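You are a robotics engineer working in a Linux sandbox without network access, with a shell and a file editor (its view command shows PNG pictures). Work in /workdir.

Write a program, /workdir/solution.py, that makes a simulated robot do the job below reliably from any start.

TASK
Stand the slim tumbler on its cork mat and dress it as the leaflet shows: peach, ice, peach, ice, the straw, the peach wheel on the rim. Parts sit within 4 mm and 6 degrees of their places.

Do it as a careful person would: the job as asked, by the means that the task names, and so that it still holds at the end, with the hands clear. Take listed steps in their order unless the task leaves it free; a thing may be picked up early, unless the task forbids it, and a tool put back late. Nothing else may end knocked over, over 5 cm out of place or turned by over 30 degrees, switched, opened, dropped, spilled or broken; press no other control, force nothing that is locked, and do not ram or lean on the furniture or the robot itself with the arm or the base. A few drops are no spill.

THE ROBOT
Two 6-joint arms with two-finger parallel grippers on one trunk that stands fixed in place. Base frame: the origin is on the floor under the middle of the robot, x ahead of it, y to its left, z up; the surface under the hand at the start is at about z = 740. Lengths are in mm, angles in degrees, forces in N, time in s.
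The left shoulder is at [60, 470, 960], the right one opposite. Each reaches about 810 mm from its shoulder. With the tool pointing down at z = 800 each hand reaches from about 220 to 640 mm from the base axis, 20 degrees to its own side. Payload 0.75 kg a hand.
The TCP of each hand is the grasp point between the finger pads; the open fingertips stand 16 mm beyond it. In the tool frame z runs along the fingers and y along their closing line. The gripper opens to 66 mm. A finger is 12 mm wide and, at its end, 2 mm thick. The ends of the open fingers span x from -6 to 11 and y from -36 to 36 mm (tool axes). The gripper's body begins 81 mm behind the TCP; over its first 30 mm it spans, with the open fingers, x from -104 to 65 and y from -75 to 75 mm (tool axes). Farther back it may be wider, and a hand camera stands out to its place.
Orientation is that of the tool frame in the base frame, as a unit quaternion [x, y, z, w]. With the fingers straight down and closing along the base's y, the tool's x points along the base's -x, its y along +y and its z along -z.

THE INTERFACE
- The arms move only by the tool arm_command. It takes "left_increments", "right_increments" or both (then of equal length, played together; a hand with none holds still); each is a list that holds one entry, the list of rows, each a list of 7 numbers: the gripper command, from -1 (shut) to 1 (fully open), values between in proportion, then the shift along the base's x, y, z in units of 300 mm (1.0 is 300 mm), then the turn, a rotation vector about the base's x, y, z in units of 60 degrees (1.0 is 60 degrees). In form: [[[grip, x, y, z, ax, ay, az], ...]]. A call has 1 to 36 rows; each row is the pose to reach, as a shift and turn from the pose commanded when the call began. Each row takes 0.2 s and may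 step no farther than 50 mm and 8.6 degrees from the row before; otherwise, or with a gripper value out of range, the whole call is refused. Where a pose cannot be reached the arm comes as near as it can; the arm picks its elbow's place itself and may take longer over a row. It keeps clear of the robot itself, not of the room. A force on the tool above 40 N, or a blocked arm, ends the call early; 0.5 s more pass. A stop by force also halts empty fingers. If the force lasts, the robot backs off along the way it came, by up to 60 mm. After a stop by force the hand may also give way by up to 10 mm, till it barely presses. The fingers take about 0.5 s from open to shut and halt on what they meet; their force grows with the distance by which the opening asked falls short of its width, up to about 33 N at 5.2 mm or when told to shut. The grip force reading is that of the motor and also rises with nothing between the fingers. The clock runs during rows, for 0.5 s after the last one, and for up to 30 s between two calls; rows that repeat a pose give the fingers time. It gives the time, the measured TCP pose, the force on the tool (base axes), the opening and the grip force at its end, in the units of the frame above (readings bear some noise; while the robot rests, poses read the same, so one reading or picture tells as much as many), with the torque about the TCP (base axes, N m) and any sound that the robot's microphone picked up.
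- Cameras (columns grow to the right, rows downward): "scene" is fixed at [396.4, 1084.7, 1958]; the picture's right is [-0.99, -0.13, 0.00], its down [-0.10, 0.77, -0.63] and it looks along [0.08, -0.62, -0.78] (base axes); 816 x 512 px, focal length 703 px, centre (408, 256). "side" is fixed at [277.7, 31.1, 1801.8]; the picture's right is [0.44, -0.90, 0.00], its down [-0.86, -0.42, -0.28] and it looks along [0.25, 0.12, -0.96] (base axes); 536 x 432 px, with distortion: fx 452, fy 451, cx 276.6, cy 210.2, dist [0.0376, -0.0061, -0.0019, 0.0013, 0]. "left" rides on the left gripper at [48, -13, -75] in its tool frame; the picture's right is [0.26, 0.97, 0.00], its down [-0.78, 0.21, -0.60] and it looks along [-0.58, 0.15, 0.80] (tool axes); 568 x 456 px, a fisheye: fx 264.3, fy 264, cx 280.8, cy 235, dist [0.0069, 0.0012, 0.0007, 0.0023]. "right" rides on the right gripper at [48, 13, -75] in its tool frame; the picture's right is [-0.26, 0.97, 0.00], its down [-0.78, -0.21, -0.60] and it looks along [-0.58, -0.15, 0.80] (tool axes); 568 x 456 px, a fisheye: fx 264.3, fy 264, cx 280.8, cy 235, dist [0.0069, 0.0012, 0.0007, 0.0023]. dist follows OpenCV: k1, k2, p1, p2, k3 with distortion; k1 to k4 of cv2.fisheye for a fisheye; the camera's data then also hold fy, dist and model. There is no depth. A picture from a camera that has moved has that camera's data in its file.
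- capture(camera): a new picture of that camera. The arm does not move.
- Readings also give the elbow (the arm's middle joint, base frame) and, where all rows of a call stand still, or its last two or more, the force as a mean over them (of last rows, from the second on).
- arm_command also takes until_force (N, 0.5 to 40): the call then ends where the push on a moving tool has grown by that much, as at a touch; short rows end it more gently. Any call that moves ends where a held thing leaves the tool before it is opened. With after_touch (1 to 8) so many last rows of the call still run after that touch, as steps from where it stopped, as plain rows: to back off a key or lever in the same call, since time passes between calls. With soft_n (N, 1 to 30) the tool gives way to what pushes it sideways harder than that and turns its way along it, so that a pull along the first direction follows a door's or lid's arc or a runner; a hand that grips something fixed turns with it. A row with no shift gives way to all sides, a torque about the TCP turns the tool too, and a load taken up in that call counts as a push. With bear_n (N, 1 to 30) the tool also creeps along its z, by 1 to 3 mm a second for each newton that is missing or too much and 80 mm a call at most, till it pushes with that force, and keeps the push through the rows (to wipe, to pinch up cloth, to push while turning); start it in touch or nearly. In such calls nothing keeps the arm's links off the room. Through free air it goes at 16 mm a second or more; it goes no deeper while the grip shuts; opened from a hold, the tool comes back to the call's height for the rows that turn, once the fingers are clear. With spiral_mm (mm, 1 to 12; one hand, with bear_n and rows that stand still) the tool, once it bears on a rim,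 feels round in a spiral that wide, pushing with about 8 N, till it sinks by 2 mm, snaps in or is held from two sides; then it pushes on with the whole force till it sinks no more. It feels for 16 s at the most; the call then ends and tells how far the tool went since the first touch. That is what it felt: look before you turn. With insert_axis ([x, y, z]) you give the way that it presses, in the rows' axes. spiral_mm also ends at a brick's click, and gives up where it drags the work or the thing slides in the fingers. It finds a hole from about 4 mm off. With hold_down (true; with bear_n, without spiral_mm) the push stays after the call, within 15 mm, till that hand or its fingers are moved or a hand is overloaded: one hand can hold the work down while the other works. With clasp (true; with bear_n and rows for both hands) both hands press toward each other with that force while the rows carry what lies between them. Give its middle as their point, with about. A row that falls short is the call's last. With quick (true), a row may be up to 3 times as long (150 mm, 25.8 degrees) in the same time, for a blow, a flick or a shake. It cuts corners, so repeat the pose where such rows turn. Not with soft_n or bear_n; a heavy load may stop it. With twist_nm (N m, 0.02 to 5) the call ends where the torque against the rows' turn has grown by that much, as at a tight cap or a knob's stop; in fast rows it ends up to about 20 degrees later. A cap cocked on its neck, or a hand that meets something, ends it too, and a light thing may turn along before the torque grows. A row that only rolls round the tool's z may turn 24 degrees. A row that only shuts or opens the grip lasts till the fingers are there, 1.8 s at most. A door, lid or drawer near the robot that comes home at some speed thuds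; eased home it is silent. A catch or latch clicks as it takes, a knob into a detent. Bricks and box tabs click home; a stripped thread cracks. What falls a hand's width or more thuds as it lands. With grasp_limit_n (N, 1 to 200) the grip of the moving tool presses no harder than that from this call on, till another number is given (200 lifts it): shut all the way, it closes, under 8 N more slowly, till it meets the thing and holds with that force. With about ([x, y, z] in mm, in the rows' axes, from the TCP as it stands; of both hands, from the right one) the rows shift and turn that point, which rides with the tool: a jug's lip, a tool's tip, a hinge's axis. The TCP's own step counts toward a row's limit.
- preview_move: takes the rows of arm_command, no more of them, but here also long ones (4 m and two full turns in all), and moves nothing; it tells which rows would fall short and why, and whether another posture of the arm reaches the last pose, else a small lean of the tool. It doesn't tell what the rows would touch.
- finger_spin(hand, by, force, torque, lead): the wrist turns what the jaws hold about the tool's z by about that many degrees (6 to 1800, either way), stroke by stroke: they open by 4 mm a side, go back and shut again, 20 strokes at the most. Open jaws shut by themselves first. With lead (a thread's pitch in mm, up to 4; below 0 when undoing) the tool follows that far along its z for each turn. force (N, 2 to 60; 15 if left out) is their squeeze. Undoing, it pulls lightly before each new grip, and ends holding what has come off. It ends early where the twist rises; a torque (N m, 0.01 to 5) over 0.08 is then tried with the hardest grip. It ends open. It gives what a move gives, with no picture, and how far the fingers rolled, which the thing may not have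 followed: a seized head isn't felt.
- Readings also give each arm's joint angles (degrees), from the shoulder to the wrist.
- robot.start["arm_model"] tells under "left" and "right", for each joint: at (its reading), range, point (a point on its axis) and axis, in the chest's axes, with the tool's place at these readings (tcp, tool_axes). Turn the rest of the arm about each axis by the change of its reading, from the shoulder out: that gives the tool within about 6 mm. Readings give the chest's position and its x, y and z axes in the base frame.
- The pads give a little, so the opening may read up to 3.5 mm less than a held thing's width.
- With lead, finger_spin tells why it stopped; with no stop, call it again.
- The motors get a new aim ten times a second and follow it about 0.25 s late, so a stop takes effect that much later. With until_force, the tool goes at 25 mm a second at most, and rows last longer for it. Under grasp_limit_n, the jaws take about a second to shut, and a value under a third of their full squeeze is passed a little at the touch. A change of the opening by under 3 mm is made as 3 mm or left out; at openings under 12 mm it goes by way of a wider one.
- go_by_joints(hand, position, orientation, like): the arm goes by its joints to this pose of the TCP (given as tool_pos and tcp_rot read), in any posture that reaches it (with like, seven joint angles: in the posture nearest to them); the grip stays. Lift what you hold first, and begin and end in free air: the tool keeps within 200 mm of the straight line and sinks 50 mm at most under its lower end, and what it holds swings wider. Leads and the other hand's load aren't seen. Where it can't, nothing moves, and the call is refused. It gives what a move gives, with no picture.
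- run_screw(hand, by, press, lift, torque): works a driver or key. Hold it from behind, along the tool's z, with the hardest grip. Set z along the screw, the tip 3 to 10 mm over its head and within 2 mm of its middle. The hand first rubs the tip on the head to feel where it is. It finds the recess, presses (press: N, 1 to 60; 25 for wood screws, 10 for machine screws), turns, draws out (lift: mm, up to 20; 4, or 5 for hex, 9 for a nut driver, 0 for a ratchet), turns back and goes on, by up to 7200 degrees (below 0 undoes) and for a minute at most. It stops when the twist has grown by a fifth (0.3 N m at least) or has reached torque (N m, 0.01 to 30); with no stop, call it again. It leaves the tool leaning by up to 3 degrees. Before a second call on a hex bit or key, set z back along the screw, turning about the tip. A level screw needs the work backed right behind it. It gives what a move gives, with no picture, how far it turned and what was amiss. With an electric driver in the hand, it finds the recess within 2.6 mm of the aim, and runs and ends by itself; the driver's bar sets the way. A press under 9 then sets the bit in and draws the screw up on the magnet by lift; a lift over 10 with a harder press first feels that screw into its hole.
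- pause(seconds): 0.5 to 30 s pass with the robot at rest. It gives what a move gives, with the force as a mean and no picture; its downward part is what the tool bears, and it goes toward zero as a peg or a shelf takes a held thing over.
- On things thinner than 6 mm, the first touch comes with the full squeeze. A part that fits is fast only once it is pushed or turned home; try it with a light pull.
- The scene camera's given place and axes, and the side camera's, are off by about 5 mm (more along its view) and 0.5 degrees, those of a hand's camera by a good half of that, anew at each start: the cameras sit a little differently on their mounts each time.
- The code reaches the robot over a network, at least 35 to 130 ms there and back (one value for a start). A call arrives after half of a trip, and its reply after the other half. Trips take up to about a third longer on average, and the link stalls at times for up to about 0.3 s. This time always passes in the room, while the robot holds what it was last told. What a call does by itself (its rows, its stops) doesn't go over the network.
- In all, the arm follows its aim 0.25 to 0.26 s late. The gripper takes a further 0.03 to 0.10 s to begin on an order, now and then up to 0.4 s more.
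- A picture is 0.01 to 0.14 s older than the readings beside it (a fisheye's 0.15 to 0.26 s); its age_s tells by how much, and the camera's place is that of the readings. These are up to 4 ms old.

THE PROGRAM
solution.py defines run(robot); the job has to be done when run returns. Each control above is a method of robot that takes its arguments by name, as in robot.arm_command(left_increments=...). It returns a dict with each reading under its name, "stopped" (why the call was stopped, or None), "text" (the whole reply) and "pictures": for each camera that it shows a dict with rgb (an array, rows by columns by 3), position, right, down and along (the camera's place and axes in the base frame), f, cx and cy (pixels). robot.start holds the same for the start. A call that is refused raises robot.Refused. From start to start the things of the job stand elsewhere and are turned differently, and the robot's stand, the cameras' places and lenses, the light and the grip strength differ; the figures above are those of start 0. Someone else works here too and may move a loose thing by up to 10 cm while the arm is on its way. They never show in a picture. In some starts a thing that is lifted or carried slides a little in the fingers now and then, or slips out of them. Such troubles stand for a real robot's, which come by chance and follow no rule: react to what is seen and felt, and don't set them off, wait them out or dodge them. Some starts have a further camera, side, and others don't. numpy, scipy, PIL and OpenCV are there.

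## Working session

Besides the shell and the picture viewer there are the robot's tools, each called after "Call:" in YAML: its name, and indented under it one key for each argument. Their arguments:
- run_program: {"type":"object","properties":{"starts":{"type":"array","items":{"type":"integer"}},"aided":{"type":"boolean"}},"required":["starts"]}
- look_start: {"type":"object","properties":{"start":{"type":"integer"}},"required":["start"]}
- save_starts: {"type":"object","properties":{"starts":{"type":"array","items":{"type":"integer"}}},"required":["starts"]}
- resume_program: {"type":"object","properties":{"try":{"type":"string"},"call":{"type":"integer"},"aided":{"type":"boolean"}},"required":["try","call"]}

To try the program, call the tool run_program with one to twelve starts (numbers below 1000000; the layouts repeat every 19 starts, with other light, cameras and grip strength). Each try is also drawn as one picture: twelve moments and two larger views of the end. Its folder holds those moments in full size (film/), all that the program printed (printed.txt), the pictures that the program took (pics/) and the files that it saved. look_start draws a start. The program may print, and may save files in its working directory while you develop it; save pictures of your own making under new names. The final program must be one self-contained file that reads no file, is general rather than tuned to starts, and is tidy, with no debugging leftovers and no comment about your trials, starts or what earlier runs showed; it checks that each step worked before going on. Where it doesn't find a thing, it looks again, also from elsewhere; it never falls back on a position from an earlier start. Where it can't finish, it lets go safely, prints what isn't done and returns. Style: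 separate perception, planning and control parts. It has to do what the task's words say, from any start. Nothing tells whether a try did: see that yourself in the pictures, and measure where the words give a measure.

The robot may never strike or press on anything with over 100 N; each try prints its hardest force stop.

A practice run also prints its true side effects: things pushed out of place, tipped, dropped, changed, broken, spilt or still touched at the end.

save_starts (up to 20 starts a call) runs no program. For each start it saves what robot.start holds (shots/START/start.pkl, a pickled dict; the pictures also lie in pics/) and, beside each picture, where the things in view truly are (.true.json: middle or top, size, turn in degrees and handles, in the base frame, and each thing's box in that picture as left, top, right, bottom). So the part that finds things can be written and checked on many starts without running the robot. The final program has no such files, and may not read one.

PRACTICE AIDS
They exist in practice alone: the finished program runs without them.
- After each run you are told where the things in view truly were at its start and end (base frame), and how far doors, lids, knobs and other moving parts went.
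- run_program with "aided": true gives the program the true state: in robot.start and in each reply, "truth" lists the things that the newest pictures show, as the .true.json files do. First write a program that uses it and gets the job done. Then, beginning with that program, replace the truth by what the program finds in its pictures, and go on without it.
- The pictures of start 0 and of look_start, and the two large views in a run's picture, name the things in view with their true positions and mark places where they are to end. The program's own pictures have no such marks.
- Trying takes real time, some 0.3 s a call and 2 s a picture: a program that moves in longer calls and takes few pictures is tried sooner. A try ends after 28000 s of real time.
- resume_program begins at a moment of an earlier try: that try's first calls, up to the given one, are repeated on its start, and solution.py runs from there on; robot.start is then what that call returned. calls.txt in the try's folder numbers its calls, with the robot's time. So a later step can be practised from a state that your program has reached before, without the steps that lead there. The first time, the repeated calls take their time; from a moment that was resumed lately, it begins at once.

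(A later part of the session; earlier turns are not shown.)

```bash
cd /workdir && cat src/p2_perception.py
```

```text
# ======================================================================================
# The things
# ======================================================================================

GLASS_RADIUS, GLASS_BORE, GLASS_HEIGHT, GLASS_DEPTH = 29.0, 26.0, 160.0, 146.0
RIM_RADIUS, MAT_RECESS = 27.6, 6.0
STRAW_RADIUS, STRAW_LENGTH = 3.0, 190.0
STRAW_TIP = -STRAW_LENGTH / 2 * UP
STRIPE_RADIUS, STRIPE_PITCH = 2.5, 19.0     # the straw's stripes, as the pictures show them
WHEEL_RADIUS, WHEEL_THICKNESS, WHEEL_SLIT = 25.0, 10.0, 21.0
PEACH_SIDE, ICE_SIDE = 27.5, 33.0


@dataclass(eq=False)
class Kind:
    """What a thing looks like: a convex shape that stands out in one colour channel."""
    shape: np.ndarray
    channel: str
    level: float            # the channel's usual step at the outline
    height: float = 0.0     # of its origin over what it stands on
    period: float = 0.0     # the turn about its z after which it looks the same; 0 if round
    radius: float = 0.0     # of the blob that it makes, seen from above
    tall: bool = False      # whether it may hide other things
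    share: float = 1.0      # the part of the outline that shows in the channel
    lumps: float = 0.1      # how far the true outline strays from the shape
    bulk: np.ndarray = None     # points all over it, where the shape alone won't do

    def __post_init__(self):
        self.bulk = self.shape if self.bulk is None else self.bulk


MAT = Kind(np.vstack([ring(46.9, -11), ring(48.7, -1.5), ring(47.3, 0)]), "warm", 35, 11, 0, 48)
GLASS = Kind(np.vstack([ring(r, z) for r, z in [(29.6, -18.2), (30, -2.2), (29.4, -0.6), (27.8, 0)]]),
             "pink", 22, GLASS_HEIGHT, 0, 29, True,
             bulk=np.vstack([ring(GLASS_RADIUS, z, 24) for z in np.linspace(-GLASS_HEIGHT, 0, 9)]))
FOOT = Kind(np.vstack([ring(GLASS_RADIUS, z - GLASS_HEIGHT) for z in (0, 35)]), "cool", 35)    # of the glass, against the mat
BOARD = Kind(np.vstack([rounded_rectangle(169.3, 109.3, 3, z) for z in (-10, 0)]), "warm", 35, 10, 180, 66)
PAN = Kind(np.vstack([rounded_rectangle(142, 91.5, 12, -0.7), rounded_rectangle(120, 70, 11, -12)]),
           "warm", 25, 12, 180, 55)
PAN_FLOOR = rounded_rectangle(120, 70, 10, -10)
STAND = Kind(rounded_cube(50, 1), "warm", 35, 25, 90, 30, True)
PEACH = Kind(rounded_cube(PEACH_SIDE, 2.2), "yellow", 70, 14.4, 90, 17, True)
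ICE = Kind(rounded_cube(ICE_SIDE, 6), "rough", 60, 17.5, 90, 19, True, lumps=0.5)
WHEEL = Kind(np.vstack([ring(WHEEL_RADIUS, s * WHEEL_THICKNESS / 2)[:, [0, 2, 1]] for s in (-1, 1)]),
             "yellow", 70, 36, 180, 17, True)
STRAW = Kind(np.vstack([ring(STRIPE_RADIUS, s * STRAW_LENGTH / 2, 12) for s in (-1, 1)]), "pink", 55, 101, 0, 3, True,
             share=0.5, bulk=np.vstack([ring(STRAW_RADIUS, z * STRAW_LENGTH, 4) for z in np.linspace(-0.5, 0.5, 39)]))
STRAW_END = replace(STRAW, shape=np.vstack([ring(STRIPE_RADIUS, STRAW_LENGTH / 2 - z, 12) for z in (0, 65)]))

PAD = np.array([3.0, 0.0, 12.0])    # where the fingers touch what they hold, in the tool frame
# Cuts through a finger in the tool frame: z, then the spans of x and of y beyond half the opening.
FINGER_CUTS = [(16.35, (-1.94, 7.95), (0.0, 1.7)), (-14, (-12.7, 14.05), (2.9, 14.9)),
               (-36, (-21, 22), (4.5, 27)), (-62, (-30, 31), (3, 44)), (-82, (-30, 31), (3, 44))]


def finger_part(width, sign, part):
    return np.array([[x, sign * (width / 2 + y), z]
                     for z, xs, ys in FINGER_CUTS[part:part + 2] for x in xs for y in ys])


# ======================================================================================
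# Perception: pictures
# ======================================================================================

class Picture:
    """One picture with its lens, its colours balanced on the blue table."""
    TABLE_COLOUR = np.array([125.0, 143.0, 163.0], np.float32)
    FISHEYE_FIELD = 63.0

    def __init__(self, camera, data):
        self.camera, self.data = camera, data
        self.fisheye = data.get("model") == "fisheye"
        self.pose = pose(data["position"], from_axes([data["right"], data["down"], data["along"]]))
        self.rgb = cv2.GaussianBlur(np.asarray(data["rgb"], np.float32), (0, 0), 0.6)
        self.blind = np.zeros(self.rgb.shape[:2], np.uint8)
        if self.fisheye:
            self.blind[:] = 1
            centre = (round(data["cx"]), round(data["cy"]))
            cv2.circle(self.blind, centre, int(data["f"] * np.radians(self.FISHEYE_FIELD)), 0, -1)
        self.blind[:2], self.blind[-2:], self.blind[:, :2], self.blind[:, -2:] = 1, 1, 1, 1
        white = (np.min(data["rgb"], axis=2) > 250).astype(np.uint8)
        self.glare = cv2.dilate(cv2.erode(white, np.ones((5, 5))), np.ones((9, 9)))
        self.channels = {}

    @property
    def eye(self):
        return self.pose[:3, 3]

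    def pixels(self, points):
        x, y, z = np.moveaxis((points - self.eye) @ self.pose[:3, :3], -1, 0)
        k = self.data.get("dist", [0.0] * 5)
        if self.fisheye:
            r = np.hypot(x, y) + 1e-9
            t = np.minimum(np.arctan2(r, z), 1.8)
            scale = t * np.polyval([k[3], k[2], k[1], k[0], 1], t * t) / r
            a, b = x * scale, y * scale
        else:
            a, b = x / np.maximum(z, 1), y / np.maximum(z, 1)
            r2 = np.minimum(a * a + b * b, 2.0)
            scale = np.polyval([k[4], k[1], k[0], 1], r2)
            a, b = (a * scale + 2 * k[2] * a * b + k[3] * (r2 + 2 * a * a),
                    b * scale + 2 * k[3] * a * b + k[2] * (r2 + 2 * b * b))
        f = self.data["f"]
        return np.stack([f * a + self.data["cx"], self.data.get("fy", f) * b + self.data["cy"]], -1)

    def scale_at(self, point):
        """Pixels per mm at this point."""
        return self.data["f"] / length(point - self.eye)

    def balance(self, gain):
        """Scales the colours to give the table its own. The given gain serves if too little of it shows."""
        grid = np.stack(np.meshgrid(np.arange(380, 760, 8), np.arange(-220, 660, 8), [TABLE]), -1).reshape(-1, 3)
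        uv = self.pixels(grid)
        colours = nearest(self.rgb, uv)[nearest(self.blind, uv) == 0]
        colours = colours[colours[:, 2] > max(60, 0.6 * np.median(colours[:, 2]))] if len(colours) else colours
        if len(colours) > 150:
            blueness = colours[:, 2] / (colours[:, 0] + 1)
            gain = self.TABLE_COLOUR / np.median(colours[blueness >= np.quantile(blueness, 0.35)], axis=0)
        self.rgb = self.rgb * gain
        return gain

    def channel(self, name):
        if name not in self.channels:
            r, g, b = np.moveaxis(self.rgb, -1, 0)
            self.channels[name] = {
                "warm": lambda: r - b * self.TABLE_COLOUR[0] / self.TABLE_COLOUR[2],
                "cool": lambda: np.clip(55 - self.channel("warm"), 0, 55),
                "pink": lambda: np.maximum(r - 2 * g + b, 0),
                "yellow": lambda: np.maximum((r + g) / 2 - b, 0),
                "dark": lambda: np.maximum(160 - self.rgb.max(2), 0),
                "rough": lambda: self.roughness((r + g + b) / 3),
            }[name]()
        return self.channels[name]

    def roughness(self, grey):
        """Patches of texture that stand out from the grain. Clear ice shows in no other way."""
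        slope = np.hypot(cv2.Sobel(grey, -1, 1, 0), cv2.Sobel(grey, -1, 0, 1)) / 8
        grain = np.quantile(slope[self.blind == 0], 0.3)
        rough = np.clip(35 * (slope - 3 * grain - 0.5), 0, 90).astype(np.float32)
        return cv2.morphologyEx(rough, cv2.MORPH_CLOSE, cv2.getStructuringElement(cv2.MORPH_ELLIPSE, (9, 9)))

    def compare(self, earlier, points, earlier_points):
        """Adds the channel "change": what differs from an earlier picture, laid over this one at the points."""
        warp = cv2.estimateAffine2D(earlier.pixels(earlier_points), self.pixels(points), method=cv2.LMEDS)[0]
        change = cv2.GaussianBlur(self.rgb - cv2.warpAffine(earlier.rgb, warp, self.rgb.shape[1::-1]), (0, 0), 1.3)
        change = np.minimum(np.linalg.norm(change, axis=2), 60)
        self.channels["change"] = cv2.morphologyEx(change, cv2.MORPH_CLOSE, np.ones((4, 4)))

    def redness(self, origins, axes, along):
        """How red straws with these origins and axes would be, at these distances along them."""
        origins, axes = np.broadcast_arrays(origins, axes)
        facing = unit(np.cross(axes, np.cross(self.eye - origins, axes)))
        uv = self.pixels((origins + STRAW_RADIUS * facing)[..., None, :] + along[:, None] * axes[..., None, :])
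        pink, red = (map_coordinates(image, [uv[..., 1], uv[..., 0]], order=1)
                     for image in (self.channel("pink"), self.rgb[..., 0]))
        return pink / (red + 10)

    def stripes(self, origins, axes, along):
        """The stripes on such straws as complex numbers: their strength and phase."""
        phase = 2 * np.pi * along / STRIPE_PITCH
        waves = np.linalg.pinv(np.c_[np.cos(phase), np.sin(phase), np.ones(len(phase))])
        return self.redness(origins, axes, along) @ (waves[0] + 1j * waves[1])

    def shown(self, kind):
        """How much each pixel looks like a thing of this kind, from 0 to 1."""
        return np.clip(self.channel(kind.channel) / (1.5 * kind.level), 0, 1)

    def cover(self, mask, points, margin):
        """Marks in the mask what the convex hull of the points hides."""
        outline = Outline(self, points, 6)
        if len(outline.uv) > 2:
            polygon = [np.round(outline.uv).astype(np.int32)]
            cv2.fillPoly(mask, polygon, 1)
            cv2.polylines(mask, polygon, True, 1, 2 * margin + 1)

    def region(self, points, margin):
        mask = np.zeros_like(self.blind)
        self.cover(mask, points, margin)
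        return mask


def nearest(image, uv):
    columns = np.clip(np.round(uv[..., 0]).astype(int), 0, image.shape[1] - 1)
    rows = np.clip(np.round(uv[..., 1]).astype(int), 0, image.shape[0] - 1)
    return image[rows, columns]


class Outline:
    """Evenly spaced points on the outline of a convex shape, as a picture would show it."""

    def __init__(self, picture, corners, spacing=3.0):
        self.picture = picture
        rays = unit(corners - picture.eye)
        middle = unit(rays.min(0) + rays.max(0))
        if (rays @ middle).min() < 0.05 or (rays @ picture.pose[:3, 2]).max() < 0.2:
            self.points, self.uv, self.normals = np.zeros((0, 3)), np.zeros((0, 2)), np.zeros((0, 2))
            return
        flat = rays @ turn_onto(UP, middle)
        first = cv2.convexHull((1000 * flat[:, :2] / flat[:, 2:]).astype(np.float32), returnPoints=False).ravel()
        second = np.roll(first, -1)
        spans = np.linalg.norm(rays[first] - rays[second], axis=1) * picture.data["f"]
        ends = np.r_[0, np.cumsum(spans)]
        count = int(np.clip(ends[-1] / spacing, 24, 240))
        along = (np.arange(count) + 0.5) * ends[-1] / count
        k = np.searchsorted(ends, along) - 1
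        a, b = corners[first[k]], corners[second[k]]
        self.points = a + (b - a) * ((along - ends[k]) / spans[k])[:, None]
        self.uv = picture.pixels(self.points)
        tangents = unit(picture.pixels(self.points + 0.05 * unit(b - a)) - self.uv)
        self.normals = tangents[:, ::-1] * [1, -1] * np.sign(picture.pose[:3, 2] @ middle + 1.0)

    def motion(self, origin):
        """How the points move in the picture with a twist of the shape about the origin."""
        slopes = np.stack([self.picture.pixels(self.points + 0.05 * e) - self.uv for e in np.eye(3)], -1) / 0.05
        return np.concatenate([slopes, np.radians(np.cross((self.points - origin)[:, None], slopes))], -1)

    def in_sight(self, hidden):
        return nearest(hidden, self.uv) == 0

    def contrast(self, shown, hidden, shifts, reach):
        """For each set of shifts of the points, the mean step from outside to inside."""
        uv = self.uv + shifts
        seen = nearest(hidden, uv) == 0
        steps = nearest(shown, uv - reach * self.normals) - nearest(shown, uv + reach * self.normals)
        return (steps * seen).sum(-1) / np.maximum(seen.sum(-1), 0.6 * len(self.uv))

    def edges(self, channel, reach):
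        """For each point, how far outward the picture's best edge lies, and its step."""
        offsets = np.arange(-reach - 2, reach + 2.01, 0.5)
        uv = self.uv[:, None] + offsets[:, None] * self.normals[:, None]
        profile = map_coordinates(channel, [uv[..., 1], uv[..., 0]], order=1, mode="nearest")
        steps, offsets = profile[:, :-6] - profile[:, 6:], offsets[3:-3]
        best = np.clip(np.argmax(steps * np.exp(-0.5 * (offsets / reach) ** 2), 1), 1, len(offsets) - 2)
        before, peak, after = (steps[np.arange(len(best)), best + k] for k in (-1, 0, 1))
        fine = np.clip(0.5 * (before - after) / np.minimum(before - 2 * peak + after, -1e-6), -1, 1)
        return offsets[best] + 0.5 * fine, peak


@dataclass
class Match:
    """A shape fitted to a picture. Its unknowns are scaled to a prior spread of one."""
    values: np.ndarray
    covariance: np.ndarray
    visible: float = 0.0    # the part of the outline that is in sight
    support: float = 0.0    # the part of that which lies on an edge
    contrast: float = 0.0


def coarse_match(picture, kind, T, root, hidden):
    """Tries the poses within the prior, given by its root, on a grid."""
    corners = placed(T, kind.shape)
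    outline = Outline(picture, corners, 7)
    seen = outline.in_sight(hidden)
    if not len(seen):
        return np.zeros(6)
    motion = outline.motion(T[:3, 3]) @ root
    used = motion[seen] if seen.mean() > 0.3 else motion
    _, spreads, axes = np.linalg.svd(used.reshape(-1, 6) / np.sqrt(len(used)), full_matrices=False)
    step = max(1.5, np.cbrt(np.prod(np.maximum(7 * spreads[:3], 2)) / 12000))
    ticks = [np.arange(-n, n + 1) * step / max(s, 1e-6) for s in spreads[:3] for n in [int(3.5 * s / step)]]
    grid = np.stack(np.meshgrid(*ticks), -1).reshape(-1, 3)
    grid = grid[(grid ** 2).sum(1) < 3.6 ** 2] @ axes[:3]
    scores = outline.contrast(picture.shown(kind), hidden, np.einsum("pij,gj->gpi", motion, grid), max(2.0, step))
    return grid[np.argmax(scores - 0.006 * (grid ** 2).sum(1))]


def match(picture, kind, T, root, hidden, search=True):
    """Fits the outline of a shape near pose T to the edges in a picture."""
    values = coarse_match(picture, kind, T, root, hidden) if search else np.zeros(6)
    channel = picture.shown(kind) * 1.5 * kind.level if kind is MAT else picture.channel(kind.channel)
    scale = picture.scale_at(T[:3, 3])
    growth, drift, noise = 0.4 + 0.15 * scale, 0.15 + 0.1 * scale, 0.7 + kind.lumps * scale
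    for reach in (6, 4, 3, 2.5, 2.5):
        moved = nudged(T, root @ values)
        outline = Outline(picture, placed(moved, kind.shape))
        seen = outline.in_sight(hidden)
        if seen.sum() < 8:
            return Match(values, np.eye(6))
        offsets, steps = outline.edges(channel, reach)
        good = seen & (steps > 0.3 * kind.level)
< truncated lines 281-289 >
...anted - A @ unknowns) / (softness * noise)) ** 2) / noise ** 2
            covariance = np.linalg.inv((A.T * weights) @ A + np.eye(9))
            unknowns = covariance @ (A.T * weights) @ wanted
        values = unknowns[:6]
    support = (abs(wanted - A @ unknowns) < 1.5 * noise).sum() / seen.sum() / kind.share
    contrast = outline.contrast(picture.shown(kind), hidden, 0.0, 2.0) / kind.share
    return Match(values, covariance[:6, :6], seen.mean(), support, float(contrast))


# ======================================================================================
# Perception: the estimate of the world
# ======================================================================================

class Body:
    """A camera or a thing. Its pose is in the base frame, or in the tool frame of its holder."""

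    def __init__(self, name, kind, span):
        self.name, self.kind, self.span = name, kind, span
        self.pose, self.holder, self.fit = None, None, None
        self.last_place = None      # where it was when it went missing


class ArmModel:
    """Where an arm's tool truly is: its readings plus a joint offset, a sag and a wobble."""
    OFFSET = np.array([1.5, 1.5, 1.5, 2.5, 2.5, 2.5])
    SAG = np.array([0.0, 0.5, 0.5, 0.7, 0.7, 0.0])
    WOBBLE = np.array([0.04, 0.06, 0.06, 0.12, 0.12, 0.12])

    def __init__(self, start, side, span):
        self.side, self.span = side, span
        self.kinematics = Kinematics(start, side)
        self.errors = np.zeros(18)
        self.read(start)

    def read(self, reply):
        rotation = Rotation.from_quat(reply[self.side + "_tcp_rot"]).as_matrix()
        self.reading = pose(reply[self.side + "_tool_pos"], rotation)
        self.joints = np.array(reply[self.side + "_joint angles"])[Kinematics.JOINTS]
        self.width, self.squeeze = reply[self.side + "_grip_width"], reply[self.side + "_finger_force"]

    def error_terms(self):
        T, J, points = self.kinematics.forward(self.joints)
        levers = np.cross(placed(T, [0, 0, -100]) - points, -UP)
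        return np.hstack([np.eye(6), np.diag((levers * J[3:].T).sum(1) / 500), np.eye(6)])

    def true_joints(self):
        return self.joints + self.error_terms() @ self.errors

    def tool(self):
        """The tool's true pose, and its twist per unit of each error."""
        true, J, _ = self.kinematics.forward(self.true_joints())
        return true @ inverse(self.kinematics.forward(self.joints)[0]) @ self.reading, J @ self.error_terms()


class World:
    """A Kalman filter over the poses of the cameras and things and over the arms' errors."""
    THINGS = {"mat": MAT, "glass": GLASS, "board": BOARD, "pan": PAN, "stand": STAND, "peach 1": PEACH,
              "peach 2": PEACH, "wheel": WHEEL, "ice 1": ICE, "ice 2": ICE, "straw": STRAW}

    def __init__(self, start):
        self.cov = np.zeros((0, 0))
        self.arms, self.cameras, self.told_mounts, self.gains = {}, {}, {}, {}
        for side in SIDES:
            spreads = np.r_[ArmModel.OFFSET, ArmModel.SAG, ArmModel.WOBBLE]
            self.arms[side] = ArmModel(start, side, self.add_unknowns(spreads))
        for name, data in start["pictures"].items():
            camera = self.cameras[name] = Body(name, None, self.add_unknowns(np.zeros(6)))
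            told = Picture(name, data).pose
            if name in SIDES:
                self.told_mounts[name] = inverse(self.arms[name].reading) @ told
                self.put(camera, self.told_mounts[name], [3, 3, 3, 0.25, 0.25, 0.25], name)
            else:
                self.put(camera, told, [6, 6, 7, 0.5, 0.5, 0.5])
        self.things = {name: Body(name, kind, self.add_unknowns(np.zeros(6))) for name, kind in self.THINGS.items()}

    def add_unknowns(self, spreads):
        span = slice(len(self.cov), len(self.cov) + len(spreads))
        self.cov = np.pad(self.cov, (0, len(spreads)))
        self.loosen(span, spreads)
        return span

    def loosen(self, span, spreads, lever=None):
        """Adds doubt. For a pose, the turns may be about a point that lies a lever short of its origin."""
        root = np.diag(spreads) if lever is None else twists_at(lever, np.diag(spreads))
        self.cov[span, span] += root @ root.T

    def put(self, body, T, spreads, holder=None):
        """Starts a body's estimate anew."""
        body.pose, body.holder = T, holder
        self.cov[body.span], self.cov[:, body.span] = 0, 0
        self.loosen(body.span, spreads)

    def lose(self, thing):
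        if thing.pose is not None:
            thing.last_place = self.place(thing)
        thing.pose, thing.holder = None, None

    def known(self):
        return [thing for thing in self.things.values() if thing.pose is not None]

    def tool(self, side):
        return self.arms[side].tool()[0]

    def where(self, body):
        if body.pose is None:
            raise Trouble(f"the {body.name} has gone")
        return body.pose if body.holder is None else self.tool(body.holder) @ body.pose

    def place(self, body):
        return self.where(body)[:3, 3]

    def load(self, side):
        return next((thing for thing in self.known() if thing.holder == side), None)

    def read(self, reply):
        """Takes new readings. The farther an arm has moved, the less is known of its wobble."""
        for arm in self.arms.values():
            before = arm.joints
            arm.read(reply)
            kept = np.exp(-length(arm.joints - before) / 25 - 0.02)
            wobble = slice(arm.span.stop - 6, arm.span.stop)
            arm.errors[12:] *= kept
            self.cov[wobble] *= kept
            self.cov[:, wobble] *= kept
            self.loosen(wobble, ArmModel.WOBBLE * np.sqrt(1 - kept ** 2))

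    def sensitivity(self, body, point):
        """The body's twist about a point for a unit of each unknown."""
        G = np.zeros((6, len(self.cov)))
        axes = np.eye(3)
        if body.holder is not None:
            arm = self.arms[body.holder]
            tool, J = arm.tool()
            G[:, arm.span], axes = twists_at(point - tool[:3, 3], J), tool[:3, :3]
        if body.span is not None:
            G[:, body.span] = twists_at(point - self.where(body)[:3, 3], np.kron(np.eye(2), axes))
        return G

    def correct(self, change):
        for arm in self.arms.values():
            arm.errors += change[arm.span]
        for body in [*self.cameras.values(), *self.known()]:
            body.pose = nudged(body.pose, change[body.span])

    def develop(self, name, data):
        """Makes a Picture of a camera's data."""
        picture = Picture(name, data)
        if name in SIDES:
            self.arms[name].reading = picture.pose @ inverse(self.told_mounts[name])
        picture.pose = self.where(self.cameras[name])
        picture.field = picture.blind.copy()
        if name in SIDES:
            self.cover_fingers(picture, picture.blind, name)
        self.gains[name] = picture.balance(self.gains.get(name, np.ones(3, np.float32)))
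        return picture

    def cover_fingers(self, picture, mask, side):
        for sign, part in itertools.product((-1, 1), range(len(FINGER_CUTS) - 1)):
            picture.cover(mask, placed(self.tool(side), finger_part(self.arms[side].width, sign, part)), 3)

    def ground(self, point):
        """The height of what a thing at this place would stand on."""
        for name, floor, reach in (("board", 0, (85, 55)), ("pan", -10, (68, 43)), ("mat", -MAT_RECESS, (8, 8))):
            base = self.things[name]
            if base.pose is not None and (abs(placed(inverse(base.pose), point)[:2]) < reach).all():
                return base.pose[2, 3] + floor
        return TABLE

    def inside(self, name, points):
        """Which of the points lie within the glass or the stand."""
        vessel = self.things[name]
        if vessel.pose is None:
            return np.zeros(len(points), bool)
        local = placed(inverse(self.where(vessel)), points)
        return (np.hypot(local[:, 0], local[:, 1]) < GLASS_BORE) & (local[:, 2] < vessel.kind.bulk[:, 2].max())

    def hidden(self, picture, thing, T=None):
        """The mask of where the thing can't be made out: at pose T, or wherever it may be."""
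        mask, pan = picture.blind.copy(), self.things["pan"]
        for side in set(SIDES) - {picture.camera, thing.holder}:
            self.cover_fingers(picture, mask, side)
        if thing.kind is STRAW and T is not None:
            points = placed(T, STRAW.bulk)
            if self.inside("stand", points).any():
                picture.cover(mask, points[self.inside("stand", points)], 10)
            return mask
        if thing.kind in (GLASS, ICE):
            mask |= picture.glare
        if thing.kind is ICE and pan.pose is not None:
            mask |= picture.region(placed(pan.pose, PAN.shape), 5) > picture.region(placed(pan.pose, PAN_FLOOR), 0)
        for other in self.known():
            at = self.where(other)
            nearer = T is None or length(at[:3, 3] - picture.eye) < length(T[:3, 3] - picture.eye)
            if other is not thing and other.kind.tall and nearer:
                picture.cover(mask, placed(at, other.kind.bulk), 2)
        return mask

    def measure(self, picture, thing, hidden=None, search=True, part=None):
        """Fits a thing, or a part of it, to the picture and, if it fits, corrects the estimate.

        Returns True if it was seen, False if it is missing, and None if the picture does not tell.
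        """
        camera = self.cameras[picture.camera]
        picture.pose, T = self.where(camera), self.where(thing)
        H = self.sensitivity(thing, T[:3, 3]) - self.sensitivity(camera, T[:3, 3])
        variances, axes = np.linalg.eigh(H @ self.cov @ H.T)
        spreads = np.sqrt(np.maximum(variances, 1e-8))
        if thing.kind is STRAW and self.inside("glass", placed(T, STRAW.bulk)).any():
            if thing.holder is not None:
                return None
            part = STRAW_END
        hidden = self.hidden(picture, thing, T) if hidden is None else hidden
        fit = thing.fit = match(picture, part or thing.kind, T, axes * spreads, hidden, search)
        if fit.visible < 0.35 * thing.kind.share:
            return None
        if fit.values @ fit.values > 36:
            return None if part is STRAW_END else False
        if fit.support < 0.5:
            return None if part is STRAW_END or fit.contrast > 0.35 else False
        gain = self.cov @ H.T @ axes / spreads
        self.correct(gain @ fit.values)
        self.cov -= gain @ (np.eye(6) - fit.covariance) @ gain.T
        picture.pose = self.where(camera)
        return True

    def observe(self, picture, things):
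        """Measures the things in turn. A large correction is refined in a second pass."""
        prior, before = self.cov.copy(), picture.pose
        seen = {thing: self.measure(picture, thing) for thing in things}
        if length(twist_between(before, picture.pose)[3:]) > 0.8:
            self.cov = prior
            for thing in sorted(things, key=lambda thing: not seen[thing]):
                seen[thing] = self.measure(picture, thing, search=not seen[thing])
        return seen

    def measure_foot(self, picture):
        """Measures the glass by where its foot hides the mat."""
        glass, mat = self.things["glass"], self.things["mat"]
        on_mat = cv2.erode(picture.region(placed(mat.pose, MAT.shape), 0), np.ones((9, 9)))
        core = picture.region(placed(self.where(glass), np.vstack([ring(25, 22 - GLASS_HEIGHT), ring(25, 0)])), 0)
        return self.measure(picture, glass, picture.blind | 1 - on_mat | core, part=FOOT)

    def calibrate_mount(self, picture):
        """Finds how a hand's camera sits from where it shows the fingertips."""
        side = picture.camera
        width = self.arms[side].width
        prior = self.cov.copy()
        for search, sign in itertools.product((True, False), (-1, 1)):
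            if sign < 0:
                self.cov = prior.copy()
            tip = Body("fingertip", Kind(finger_part(width, sign, 0), "dark", 60), None)
            tip.pose, tip.holder = np.eye(4), side
            hidden = picture.field.copy()
            picture.pose = self.where(self.cameras[side])
            picture.cover(hidden, placed(self.tool(side), finger_part(width, sign, 1)), 2)
            if not self.measure(picture, tip, hidden, search):
                return False
        return True


# ======================================================================================
# Perception: searching
# ======================================================================================

WORK_AREA = ((280.0, -300.0), (820.0, 760.0))


def around(point, reach):
    return np.maximum(point[:2] - reach, WORK_AREA[0]), np.minimum(point[:2] + reach, WORK_AREA[1])


def blobs(picture, kind, z, area, hidden, count):
    """The likeliest places at height z for a blob of this kind."""
    cell = 2.0
    grid = np.stack(np.meshgrid(*(np.arange(a - 80, b + 80, cell) for a, b in zip(*area)), [z], indexing="ij"), -1)
    grid = grid[:, :, 0]
    uv = picture.pixels(grid).astype(np.float32)
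    seen = (nearest(hidden, uv) == 0).astype(np.float32)
    shown = cv2.remap(picture.shown(kind), uv[..., 0], uv[..., 1], cv2.INTER_LINEAR) * seen
    r = np.hypot(*np.meshgrid(*[np.arange(-60, 61) * cell] * 2)) / kind.radius
    inside, outside = (abs(r - 0.95) < 0.15, abs(r - 1.5) < 0.2) if kind is GLASS else (r < 0.9, abs(r - 1.4) < 0.25)

    def mean(region):
        weights = region.astype(np.float32) / region.sum()
        return cv2.filter2D(shown, -1, weights) / np.maximum(cv2.filter2D(seen, -1, weights), 0.6)

    score = mean(inside) - mean(outside)
    score[((grid[..., :2] < area[0]) | (grid[..., :2] > area[1])).any(-1)] = 0
    places = []
    while len(places) < count and score.max() > 0.08:
        places.append(grid[np.unravel_index(score.argmax(), score.shape)])
        score[np.linalg.norm(grid - places[-1], axis=-1) < kind.radius] = 0
    return places


def best_turn(picture, kind, place, spreads, hidden):
    """Fits a thing near a place, however it is turned. Returns a score and the pose."""
    root, best = np.diag(spreads), (0.0, None)
    for yaw in np.arange(0, kind.period or 1, 22.5):
        T = pose(place, turn(yaw * UP))
        fit = match(picture, kind, T, root, hidden)
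        if fit.visible > 0.45 and fit.contrast * fit.support > best[0]:
            best = (fit.contrast * fit.support, nudged(T, root @ fit.values))
    return best


def candidates(picture, kind, z, area, hidden, count=6):
    """Upright things of this kind in the picture, best first, as (score, pose)."""
    slack = 0.15 * kind.radius + 2
    spreads = [slack, slack, 0.3, 0.3, 0.3, 5.0 if kind.period else 1e-3]
    found = [best_turn(picture, kind, place, spreads, hidden) for place in blobs(picture, kind, z, area, hidden, count)]
    return sorted(found, key=lambda item: -item[0])
```

```bash
cd /workdir && cat src/p3_eyes.py src/p4_planning.py
```

```text
class Eyes:
    """Takes pictures and keeps the world up to date with them."""
    SURE = 0.42     # the least score of a find

    def __init__(self, robot, world):
        self.robot, self.world = robot, world
        self.picture, self.calibrated = None, set()
        self.last_inside, self.stripes = None, None

    def capture(self, camera):
        data = self.robot.capture(camera=camera)["pictures"][camera]
        self.picture = self.world.develop(camera, data)
        if camera in SIDES and camera not in self.calibrated and self.world.calibrate_mount(self.picture):
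            self.calibrated.add(camera)
        return self.picture

    def look(self, camera, picture=None):
        """Measures the known things in a new picture, the large ones first. Returns which of them it shows."""
        self.picture = picture or self.capture(camera)
        things = [thing for thing in self.world.known()
                  if thing.kind is not ICE or length(self.world.place(thing) - self.picture.eye) < 300]
        seen = defaultdict(lambda: None, self.world.observe(self.picture, things))
        straw = self.world.things["straw"]
        if straw.holder is not None and camera in SIDES and seen[straw] is not False:
            self.track_straw(straw)
        return seen

    def spot(self, thing, area=WORK_AREA, ground=TABLE):
        """Searches the last picture for a thing and, if it is there, takes it into the world."""
        world, picture, kind = self.world, self.picture, thing.kind
        hidden = world.hidden(picture, thing)
        taken = [world.place(other) for other in world.known() if other.kind.channel == kind.channel]
        for score, T in candidates(picture, kind, ground + kind.height, area, hidden):
            if score > self.SURE and all(length(T[:2, 3] - place[:2]) > 20 for place in taken):
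                ray = T[:3, 3] - picture.eye
                T = shifted(T, ray * (world.ground(T[:3, 3]) + kind.height - T[2, 3]) / ray[2])
                tilt = 1.5 if kind is ICE else 0.3
                world.put(thing, T, [25, 25, 0.5, tilt, tilt, 8 if kind.period else 0])
                if world.measure(picture, thing, search=False):
                    return True
                thing.pose = None
        return False

    def spot_at(self, thing, T, spreads):
        """Searches the last picture for a thing near a pose."""
        self.world.put(thing, T, spreads)
        if not self.world.measure(self.picture, thing):
            thing.pose = None
        return thing.pose is not None

    def spot_in_glass(self, piece, depth):
        """Finds the piece that is new in the last picture, which looks down into the glass.

        Returns its pose from the middle of the rim, or None.
        """
        picture, rim, kind = self.picture, self.world.place(self.world.things["glass"]), piece.kind
        marks = ring(GLASS_BORE, -120, 8)
        if kind is ICE:
            earlier, earlier_rim = self.last_inside
            picture.compare(earlier, rim + marks, earlier_rim + marks)
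            kind = replace(kind, channel="change", level=35)
        hidden = picture.blind | 1 - picture.region(rim + ring(GLASS_BORE - 1, -18), 0)
        score, T = best_turn(picture, kind, rim - depth * UP, [4, 4, 1.5, 6, 6, 8], hidden)
        print("in glass", piece.name, round(score, 2), T is not None and (T[:3, 3] - rim, round(wrapped(bearing(T[:3, 0]), 90))))  # dbg
        if score < (0.12 if piece.kind is ICE else 0.38):
            return None
        self.last_inside = picture, rim
        return shifted(T, -rim)

    def spot_straw_in_glass(self, straw):
        """Searches the last picture, which looks down into the glass, for the straw that stands in it."""
        rim, wall = self.world.place(self.world.things["glass"]), GLASS_BORE - STRAW_RADIUS
        ends = [(ring(low, -GLASS_DEPTH, 180), np.roll(ring(high, 0, 180), twist, axis=0))
                for low, high, twist in itertools.product((wall, wall - 3), wall - np.arange(0, 9, 2), range(-45, 46, 2))]
        tips, tops = (rim + np.vstack(points) for points in zip(*ends))
        axes = unit(tops - tips)
        along = STRAW_LENGTH - np.arange(2, 5 * STRIPE_PITCH, 2.0)
        scores = abs(self.picture.stripes(tips, axes, along))
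        likely = np.argsort(-scores)[:600]
        tips, axes = tips[likely], axes[likely]
        across = unit(np.cross(axes, self.picture.eye - tips))
        best = np.argmax(sum(abs(self.picture.stripes(tips + k * across, axes, along)) for k in (-2.5, 0, 2.5)))
        T = pose(tips[best] + STRAW_LENGTH / 2 * axes[best], turn_onto(UP, axes[best]))
        print("straw in glass", round(scores.max(), 2), round(angle_between(axes[best], UP), 1), T[:3, 3] - rim)  # dbg
        if scores.max() > 0.08:
            self.world.put(straw, T, [1.5, 1.5, 0.5, 1, 1, 0])
        return scores.max() > 0.08

    def shows_load(self, thing):
        """Whether the last picture has the held straw or wheel next to the pads."""
        picture, T = self.picture, self.world.where(thing)
        if thing.kind is STRAW:
            along = placed(inverse(thing.pose), PAD)[2] - 10 - np.arange(STRIPE_PITCH)
            print("load", thing.name, round(abs(picture.stripes(T[:3, 3], T[:3, 2], along)), 2))  # dbg
            return abs(picture.stripes(T[:3, 3], T[:3, 2], along)) > 0.08
        region = picture.region(placed(T, thing.kind.shape), 0) > picture.blind
        return region.any() and picture.shown(thing.kind)[region].mean() > 0.3

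    def track_straw(self, straw):
        """Corrects the held straw by its stripes: its lean toward the camera, and its slide in the fingers."""
        world, picture = self.world, self.picture
        tool, T = world.tool(straw.holder), world.where(straw)
        pads = placed(tool, PAD)
        gripped = placed(inverse(T), pads)[2]
        along = np.arange(STRAW_LENGTH / 2 - 10, 6 - STRAW_LENGTH / 2, -0.5)
        points = placed(T, along[:, None] * UP)
        sunk = world.inside("glass", points)
        clear = (nearest(picture.blind, picture.pixels(points)) == 0) & (abs(along - gripped) > 5) & ~sunk
        if sunk.any():
            off = (placed(T, STRAW_TIP) - world.place(world.things["glass"])) * [1, 1, 0]
            beyond_wall = max(length(off) - (GLASS_BORE - STRAW_RADIUS), 0)
            T = swung(T, pads, np.degrees(beyond_wall / (gripped + STRAW_LENGTH / 2)) * np.cross(UP, unit(off)))
        elif picture.camera == "left" and clear.sum() > 150:
            axis = unit(np.cross(picture.eye - pads, T[:3, 2]))
            T = max((swung(T, pads, angle * axis) for angle in np.arange(-6, 6, 0.1)),
                    key=lambda T: abs(picture.stripes(T[:3, 3], T[:3, 2], along[clear])))
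        below = along[clear & (along < gripped)][:76]
        if picture.camera == straw.holder and len(below) > 30:
            stripes = picture.stripes(T[:3, 3], T[:3, 2], below)
            self.stripes = self.stripes or stripes
            likely = 3.5 if sunk.any() else -3.5
            slid = np.angle(stripes / self.stripes) * STRIPE_PITCH / (2 * np.pi)
            T = T @ pose((likely + wrapped(slid - likely, STRIPE_PITCH)) * UP)
        straw.pose = inverse(tool) @ T
# ======================================================================================
# Planning
# ======================================================================================

FULL_WIDTH = 66.0


def hand_at(point, heading, lean, bank=0.0):
    """The pose with the pads at the point and the fingers leaning along the heading. Unbanked, they close level."""
    ahead, c, s = direction(heading), np.cos(np.radians(lean)), np.sin(np.radians(lean))
    x, z = -c * ahead - s * UP, s * ahead - c * UP
    R = turn(bank * ahead) @ np.array([x, np.cross(z, x), z]).T
    return pose(point - R @ PAD, R)


def holding(held, T, heading=None):
    """The hand's pose that brings its load to pose T. A round load is turned to give the hand this heading."""
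    if heading is not None:
        T = T @ pose(rotation=turn((heading - heading_of(inverse(held))) * UP))
    return T @ inverse(held)


def centred(held, kind):
    """A thing's pose in the tool frame once the pads have closed on it."""
    if kind is STRAW:
        held = pose(PAD, turn_onto(held[:3, 2], held[:3, 2] * [1, 0, 1])) @ shifted(held, -PAD)
    if kind.period:
        face = max(np.vstack([held[:3, :3].T, -held[:3, :3].T]), key=lambda normal: normal[1])
        held = pose(held[:3, 3], turn_onto(face, [0, 1, 0]) @ held[:3, :3])
    return shifted(held, [0, -held[1, 3], 0])


def heading_of(T):
    return bearing(T[:3, 1]) - 90


def straw_gap(obstacles, outward):
    """The side of the glass on which the straw has most room. Obstacles are (points, how far they give way)."""
    sides = np.arange(0, 360, 4.0)
    hulls = [(cv2.convexHull(points[:, :2].astype(np.float32)), give) for points, give in obstacles]
    rooms = np.array([[give - STRAW_RADIUS - cv2.pointPolygonTest(hull, spot[:2], True) for hull, give in hulls]
                      for spot in ring(GLASS_BORE - STRAW_RADIUS, 0, len(sides))])
    risks = sum(np.roll(np.exp(-rooms / 1.5).sum(1), k) for k in range(-2, 3))
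    risks[abs(wrapped(sides - outward, 180)) > 70] *= 1.5    # there the wheel is hard to set opposite
    print("gap", sides[np.argmin(risks)], rooms[np.argmin(risks)])  # dbg
    return float(sides[np.argmin(risks)])


@lru_cache(maxsize=64)
def hand_boxes(width):
    """Boxes round the gripper in the tool frame, as pairs of corners."""
    boxes = [((-108, -25, -150), (-30, 25, -80)), ((-42, -75, -140), (42, 75, -80)),
             ((35, -28, -110), (66, 28, -62)), ((-38, -38, -240), (38, 38, -140))]
    cuts = np.array([[z, *xs, ys[1]] for z, xs, ys in FINGER_CUTS[::-1]])
    levels = (16.4, 12, 8, 3, -3, -9, -15, -22, -30, -40, -52, -82)
    for z1, z0 in zip(levels, levels[1:]):
        x0, x1, thick = (np.interp(z0, cuts[:, 0], column) for column in cuts.T[1:])
        boxes += [((x0, width / 2, z0), (x1, width / 2 + thick, z1)),
                  ((x0, -width / 2 - thick, z0), (x1, -width / 2, z1))]
    return np.array(boxes, float)


def box_points(boxes, spacing):
    return np.vstack([np.stack(np.meshgrid(*(np.linspace(a, b, 2 + int((b - a) / spacing)) for a, b in zip(*box))),
                               -1).reshape(-1, 3) for box in boxes])


def distance_to_boxes(points, boxes):
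    outside = np.maximum(boxes[:, 0] - points[:, None], points[:, None] - boxes[:, 1])
    return float(np.sqrt((np.maximum(outside, 0) ** 2).sum(-1).min()))


class Planner:
    """Picks poses and routes for one arm."""
    LONGEST_REACH = 594.0   # from shoulder to wrist

    def __init__(self, world, side):
        self.world, self.side = world, side
        self.model = world.arms[side]
        self.kinematics = self.model.kinematics

    def outward(self, point):
        return bearing(point - self.kinematics.shoulder)

    def wrist(self, T):
        """The wrist's place as seen from the shoulder."""
        return placed(T, [0, 0, -200]) - self.kinematics.shoulder

    def within_reach(self, T):
        """The pose, drawn in toward the shoulder as far as is needed."""
        wrist = self.wrist(T)
        excess = length(wrist[:2]) - np.sqrt((self.LONGEST_REACH - 3) ** 2 - wrist[2] ** 2)
        return shifted(T, -max(excess, 0) * direction(bearing(wrist)))

    def view(self, point, height, lean=15.0, swing=0.0):
        """A pose from which the hand's camera sees a point well."""
        heading = self.outward(point) + swing
        ahead = (height + 70) * np.tan(np.radians(lean + 8)) - 65
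        return self.within_reach(hand_at(point + height * UP - ahead * direction(heading), heading, lean))

    def view_down(self, point):
        """A pose with the hand's camera at the point, from where it sees what is right below."""
        mount = self.world.cameras[self.side].pose[:3, 3]
        spin = pose(rotation=turn(-90 * UP))
        options = [(lean / 5, pose(point - T[:3, :3] @ mount, T[:3, :3]))
                   for lean in range(15, 45, 5) for T in [hand_at(point, self.outward(point), lean) @ spin]]
        return self.choose(options, FULL_WIDTH, rise=0.0)

    def present(self):
        return self.kinematics.solve(self.world.tool(self.side), self.model.true_joints())

    def posture(self, T):
        """The joints for a pose, with the elbow up and the wrist bent the usual way."""
        joints = self.kinematics.solve(T, [-bearing(self.wrist(T)), 30, 70, 0, 60, 0])
        if joints[4] < 0:
            joints[3:] = joints[3] + 180, -joints[4], joints[5] + 180
        return wrapped(joints)

    def strain(self, T):
        """How awkward a pose is for the arm; infinite if it is out of reach."""
        reach = length(self.wrist(T))
        if reach > self.LONGEST_REACH:
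            return np.inf
        joints, limits = self.posture(T), self.kinematics.limits
        miss = length(twist_between(self.kinematics.forward(joints)[0], T))
        if miss > 0.5 or joints[4] < 12 or (joints < limits[:, 0] + 8).any() or (joints > limits[:, 1] - 8).any():
            return np.inf
        return max(reach - 555, 0) / 4 + max(30 - joints[4], 0) / 2 + max(abs(joints[5]) - 60, 0) / 30

    def clearance(self, T, width, ignore=()):
        """The least gap that the hand and its load leave to the things and the table."""
        boxes, to_tool = hand_boxes(width), inverse(T)
        gaps = [placed(T, box_points(boxes, 1e3))[:, 2].min() - TABLE]
        loads = [placed(T @ thing.pose, thing.kind.bulk) for thing in self.world.known() if thing.holder == self.side]
        for thing in self.world.known():
            if thing not in ignore and thing.holder != self.side:
                at, bulk = self.world.where(thing), thing.kind.bulk
                gaps.append(distance_to_boxes(placed(to_tool @ at, bulk), boxes))
                bounds = np.array([[bulk.min(0), bulk.max(0)]])
                gaps += [distance_to_boxes(placed(inverse(at), load), bounds) for load in loads]
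        for other in self.world.arms.values():
            at = self.world.tool(other.side)
            if other is not self.model and length(at[:3, 3] - T[:3, 3]) < 350:
                gaps.append(distance_to_boxes(placed(to_tool @ at, box_points(hand_boxes(other.width), 25)), boxes))
        return min(gaps)

    def choose(self, options, width, ignore=(), rise=60.0):
        """The best of (cost, pose, ...) options that the hand can come down to from above."""
        best, best_cost = None, np.inf
        for option in sorted(options, key=lambda option: option[0]):
            cost, T = option[:2]
            if cost >= best_cost:
                break
            cost += max(self.strain(T), self.strain(shifted(T, rise * UP)))
            if cost < best_cost:
                gap = min(self.clearance(shifted(T, dz * UP), width, ignore) for dz in (0, rise / 2, rise))
                cost += np.inf if gap < 2 else 2 * max(12 - gap, 0)
                if cost < best_cost:
                    best, best_cost = option, cost
        if best is None:
            raise Trouble("no pose is in reach and clear")
        return best[1:] if len(best) > 2 else best[1]

    def line(self, joints, goal, step=26.0):
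        """Joint steps that take the tool straight to the goal."""
        start = self.kinematics.forward(joints)[0]
        way = twist_between(start, goal)
        count = int(np.ceil(max(length(way[:3]) / step, length(way[3:]) / min(5.5, step / 2), 1)))
        path = []
        for k in range(1, count + 1):
            joints = self.kinematics.solve(nudged(start, way * k / count), joints)
            path.append(joints)
        return path

    def sweep(self, joints, goal, step=26.0):
        """Even joint steps to the goal."""
        way = self.posture(goal) - joints
        speeds = np.array([self.kinematics.forward(joints + f * way)[1] @ way for f in np.linspace(0, 1, 7)])
        count = int(np.ceil(max(np.linalg.norm(speeds[:, :3], axis=1).max() / step,
                                np.linalg.norm(speeds[:, 3:], axis=1).max() / 5.5, abs(way).max() / 9, 1)))
        return [joints + way * k / count for k in range(1, count + 1)]

    def route(self, goal, width, level=False, step=26.0, gap=14.0, ignore=()):
        """Up, across and down to the goal, as low as is clear. With level, a load stays upright."""
        joints, here = self.present(), self.world.tool(self.side)
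        ends = min(self.clearance(here, width, ignore), self.clearance(goal, width, ignore))
        for height in max(here[2, 3], goal[2, 3]) + np.arange(0, 260, 15):
            first, second = (self.within_reach(shifted(T, (height - T[2, 3]) * UP)) for T in (here, goal))
            up = self.line(joints, first, step) if height > here[2, 3] + 1 else []
            across = (self.line if level else self.sweep)(up[-1] if up else joints, second, step)
            wanted = gap if height > max(here[2, 3], goal[2, 3]) else min(gap, max(ends - 1, 8))
            if all(self.clearance(self.kinematics.forward(q)[0], width, ignore) >= wanted for q in across):
                return up + across + (self.line(across[-1], goal, step) if height > goal[2, 3] + 1 else [])
        raise Trouble("no clear route")
```

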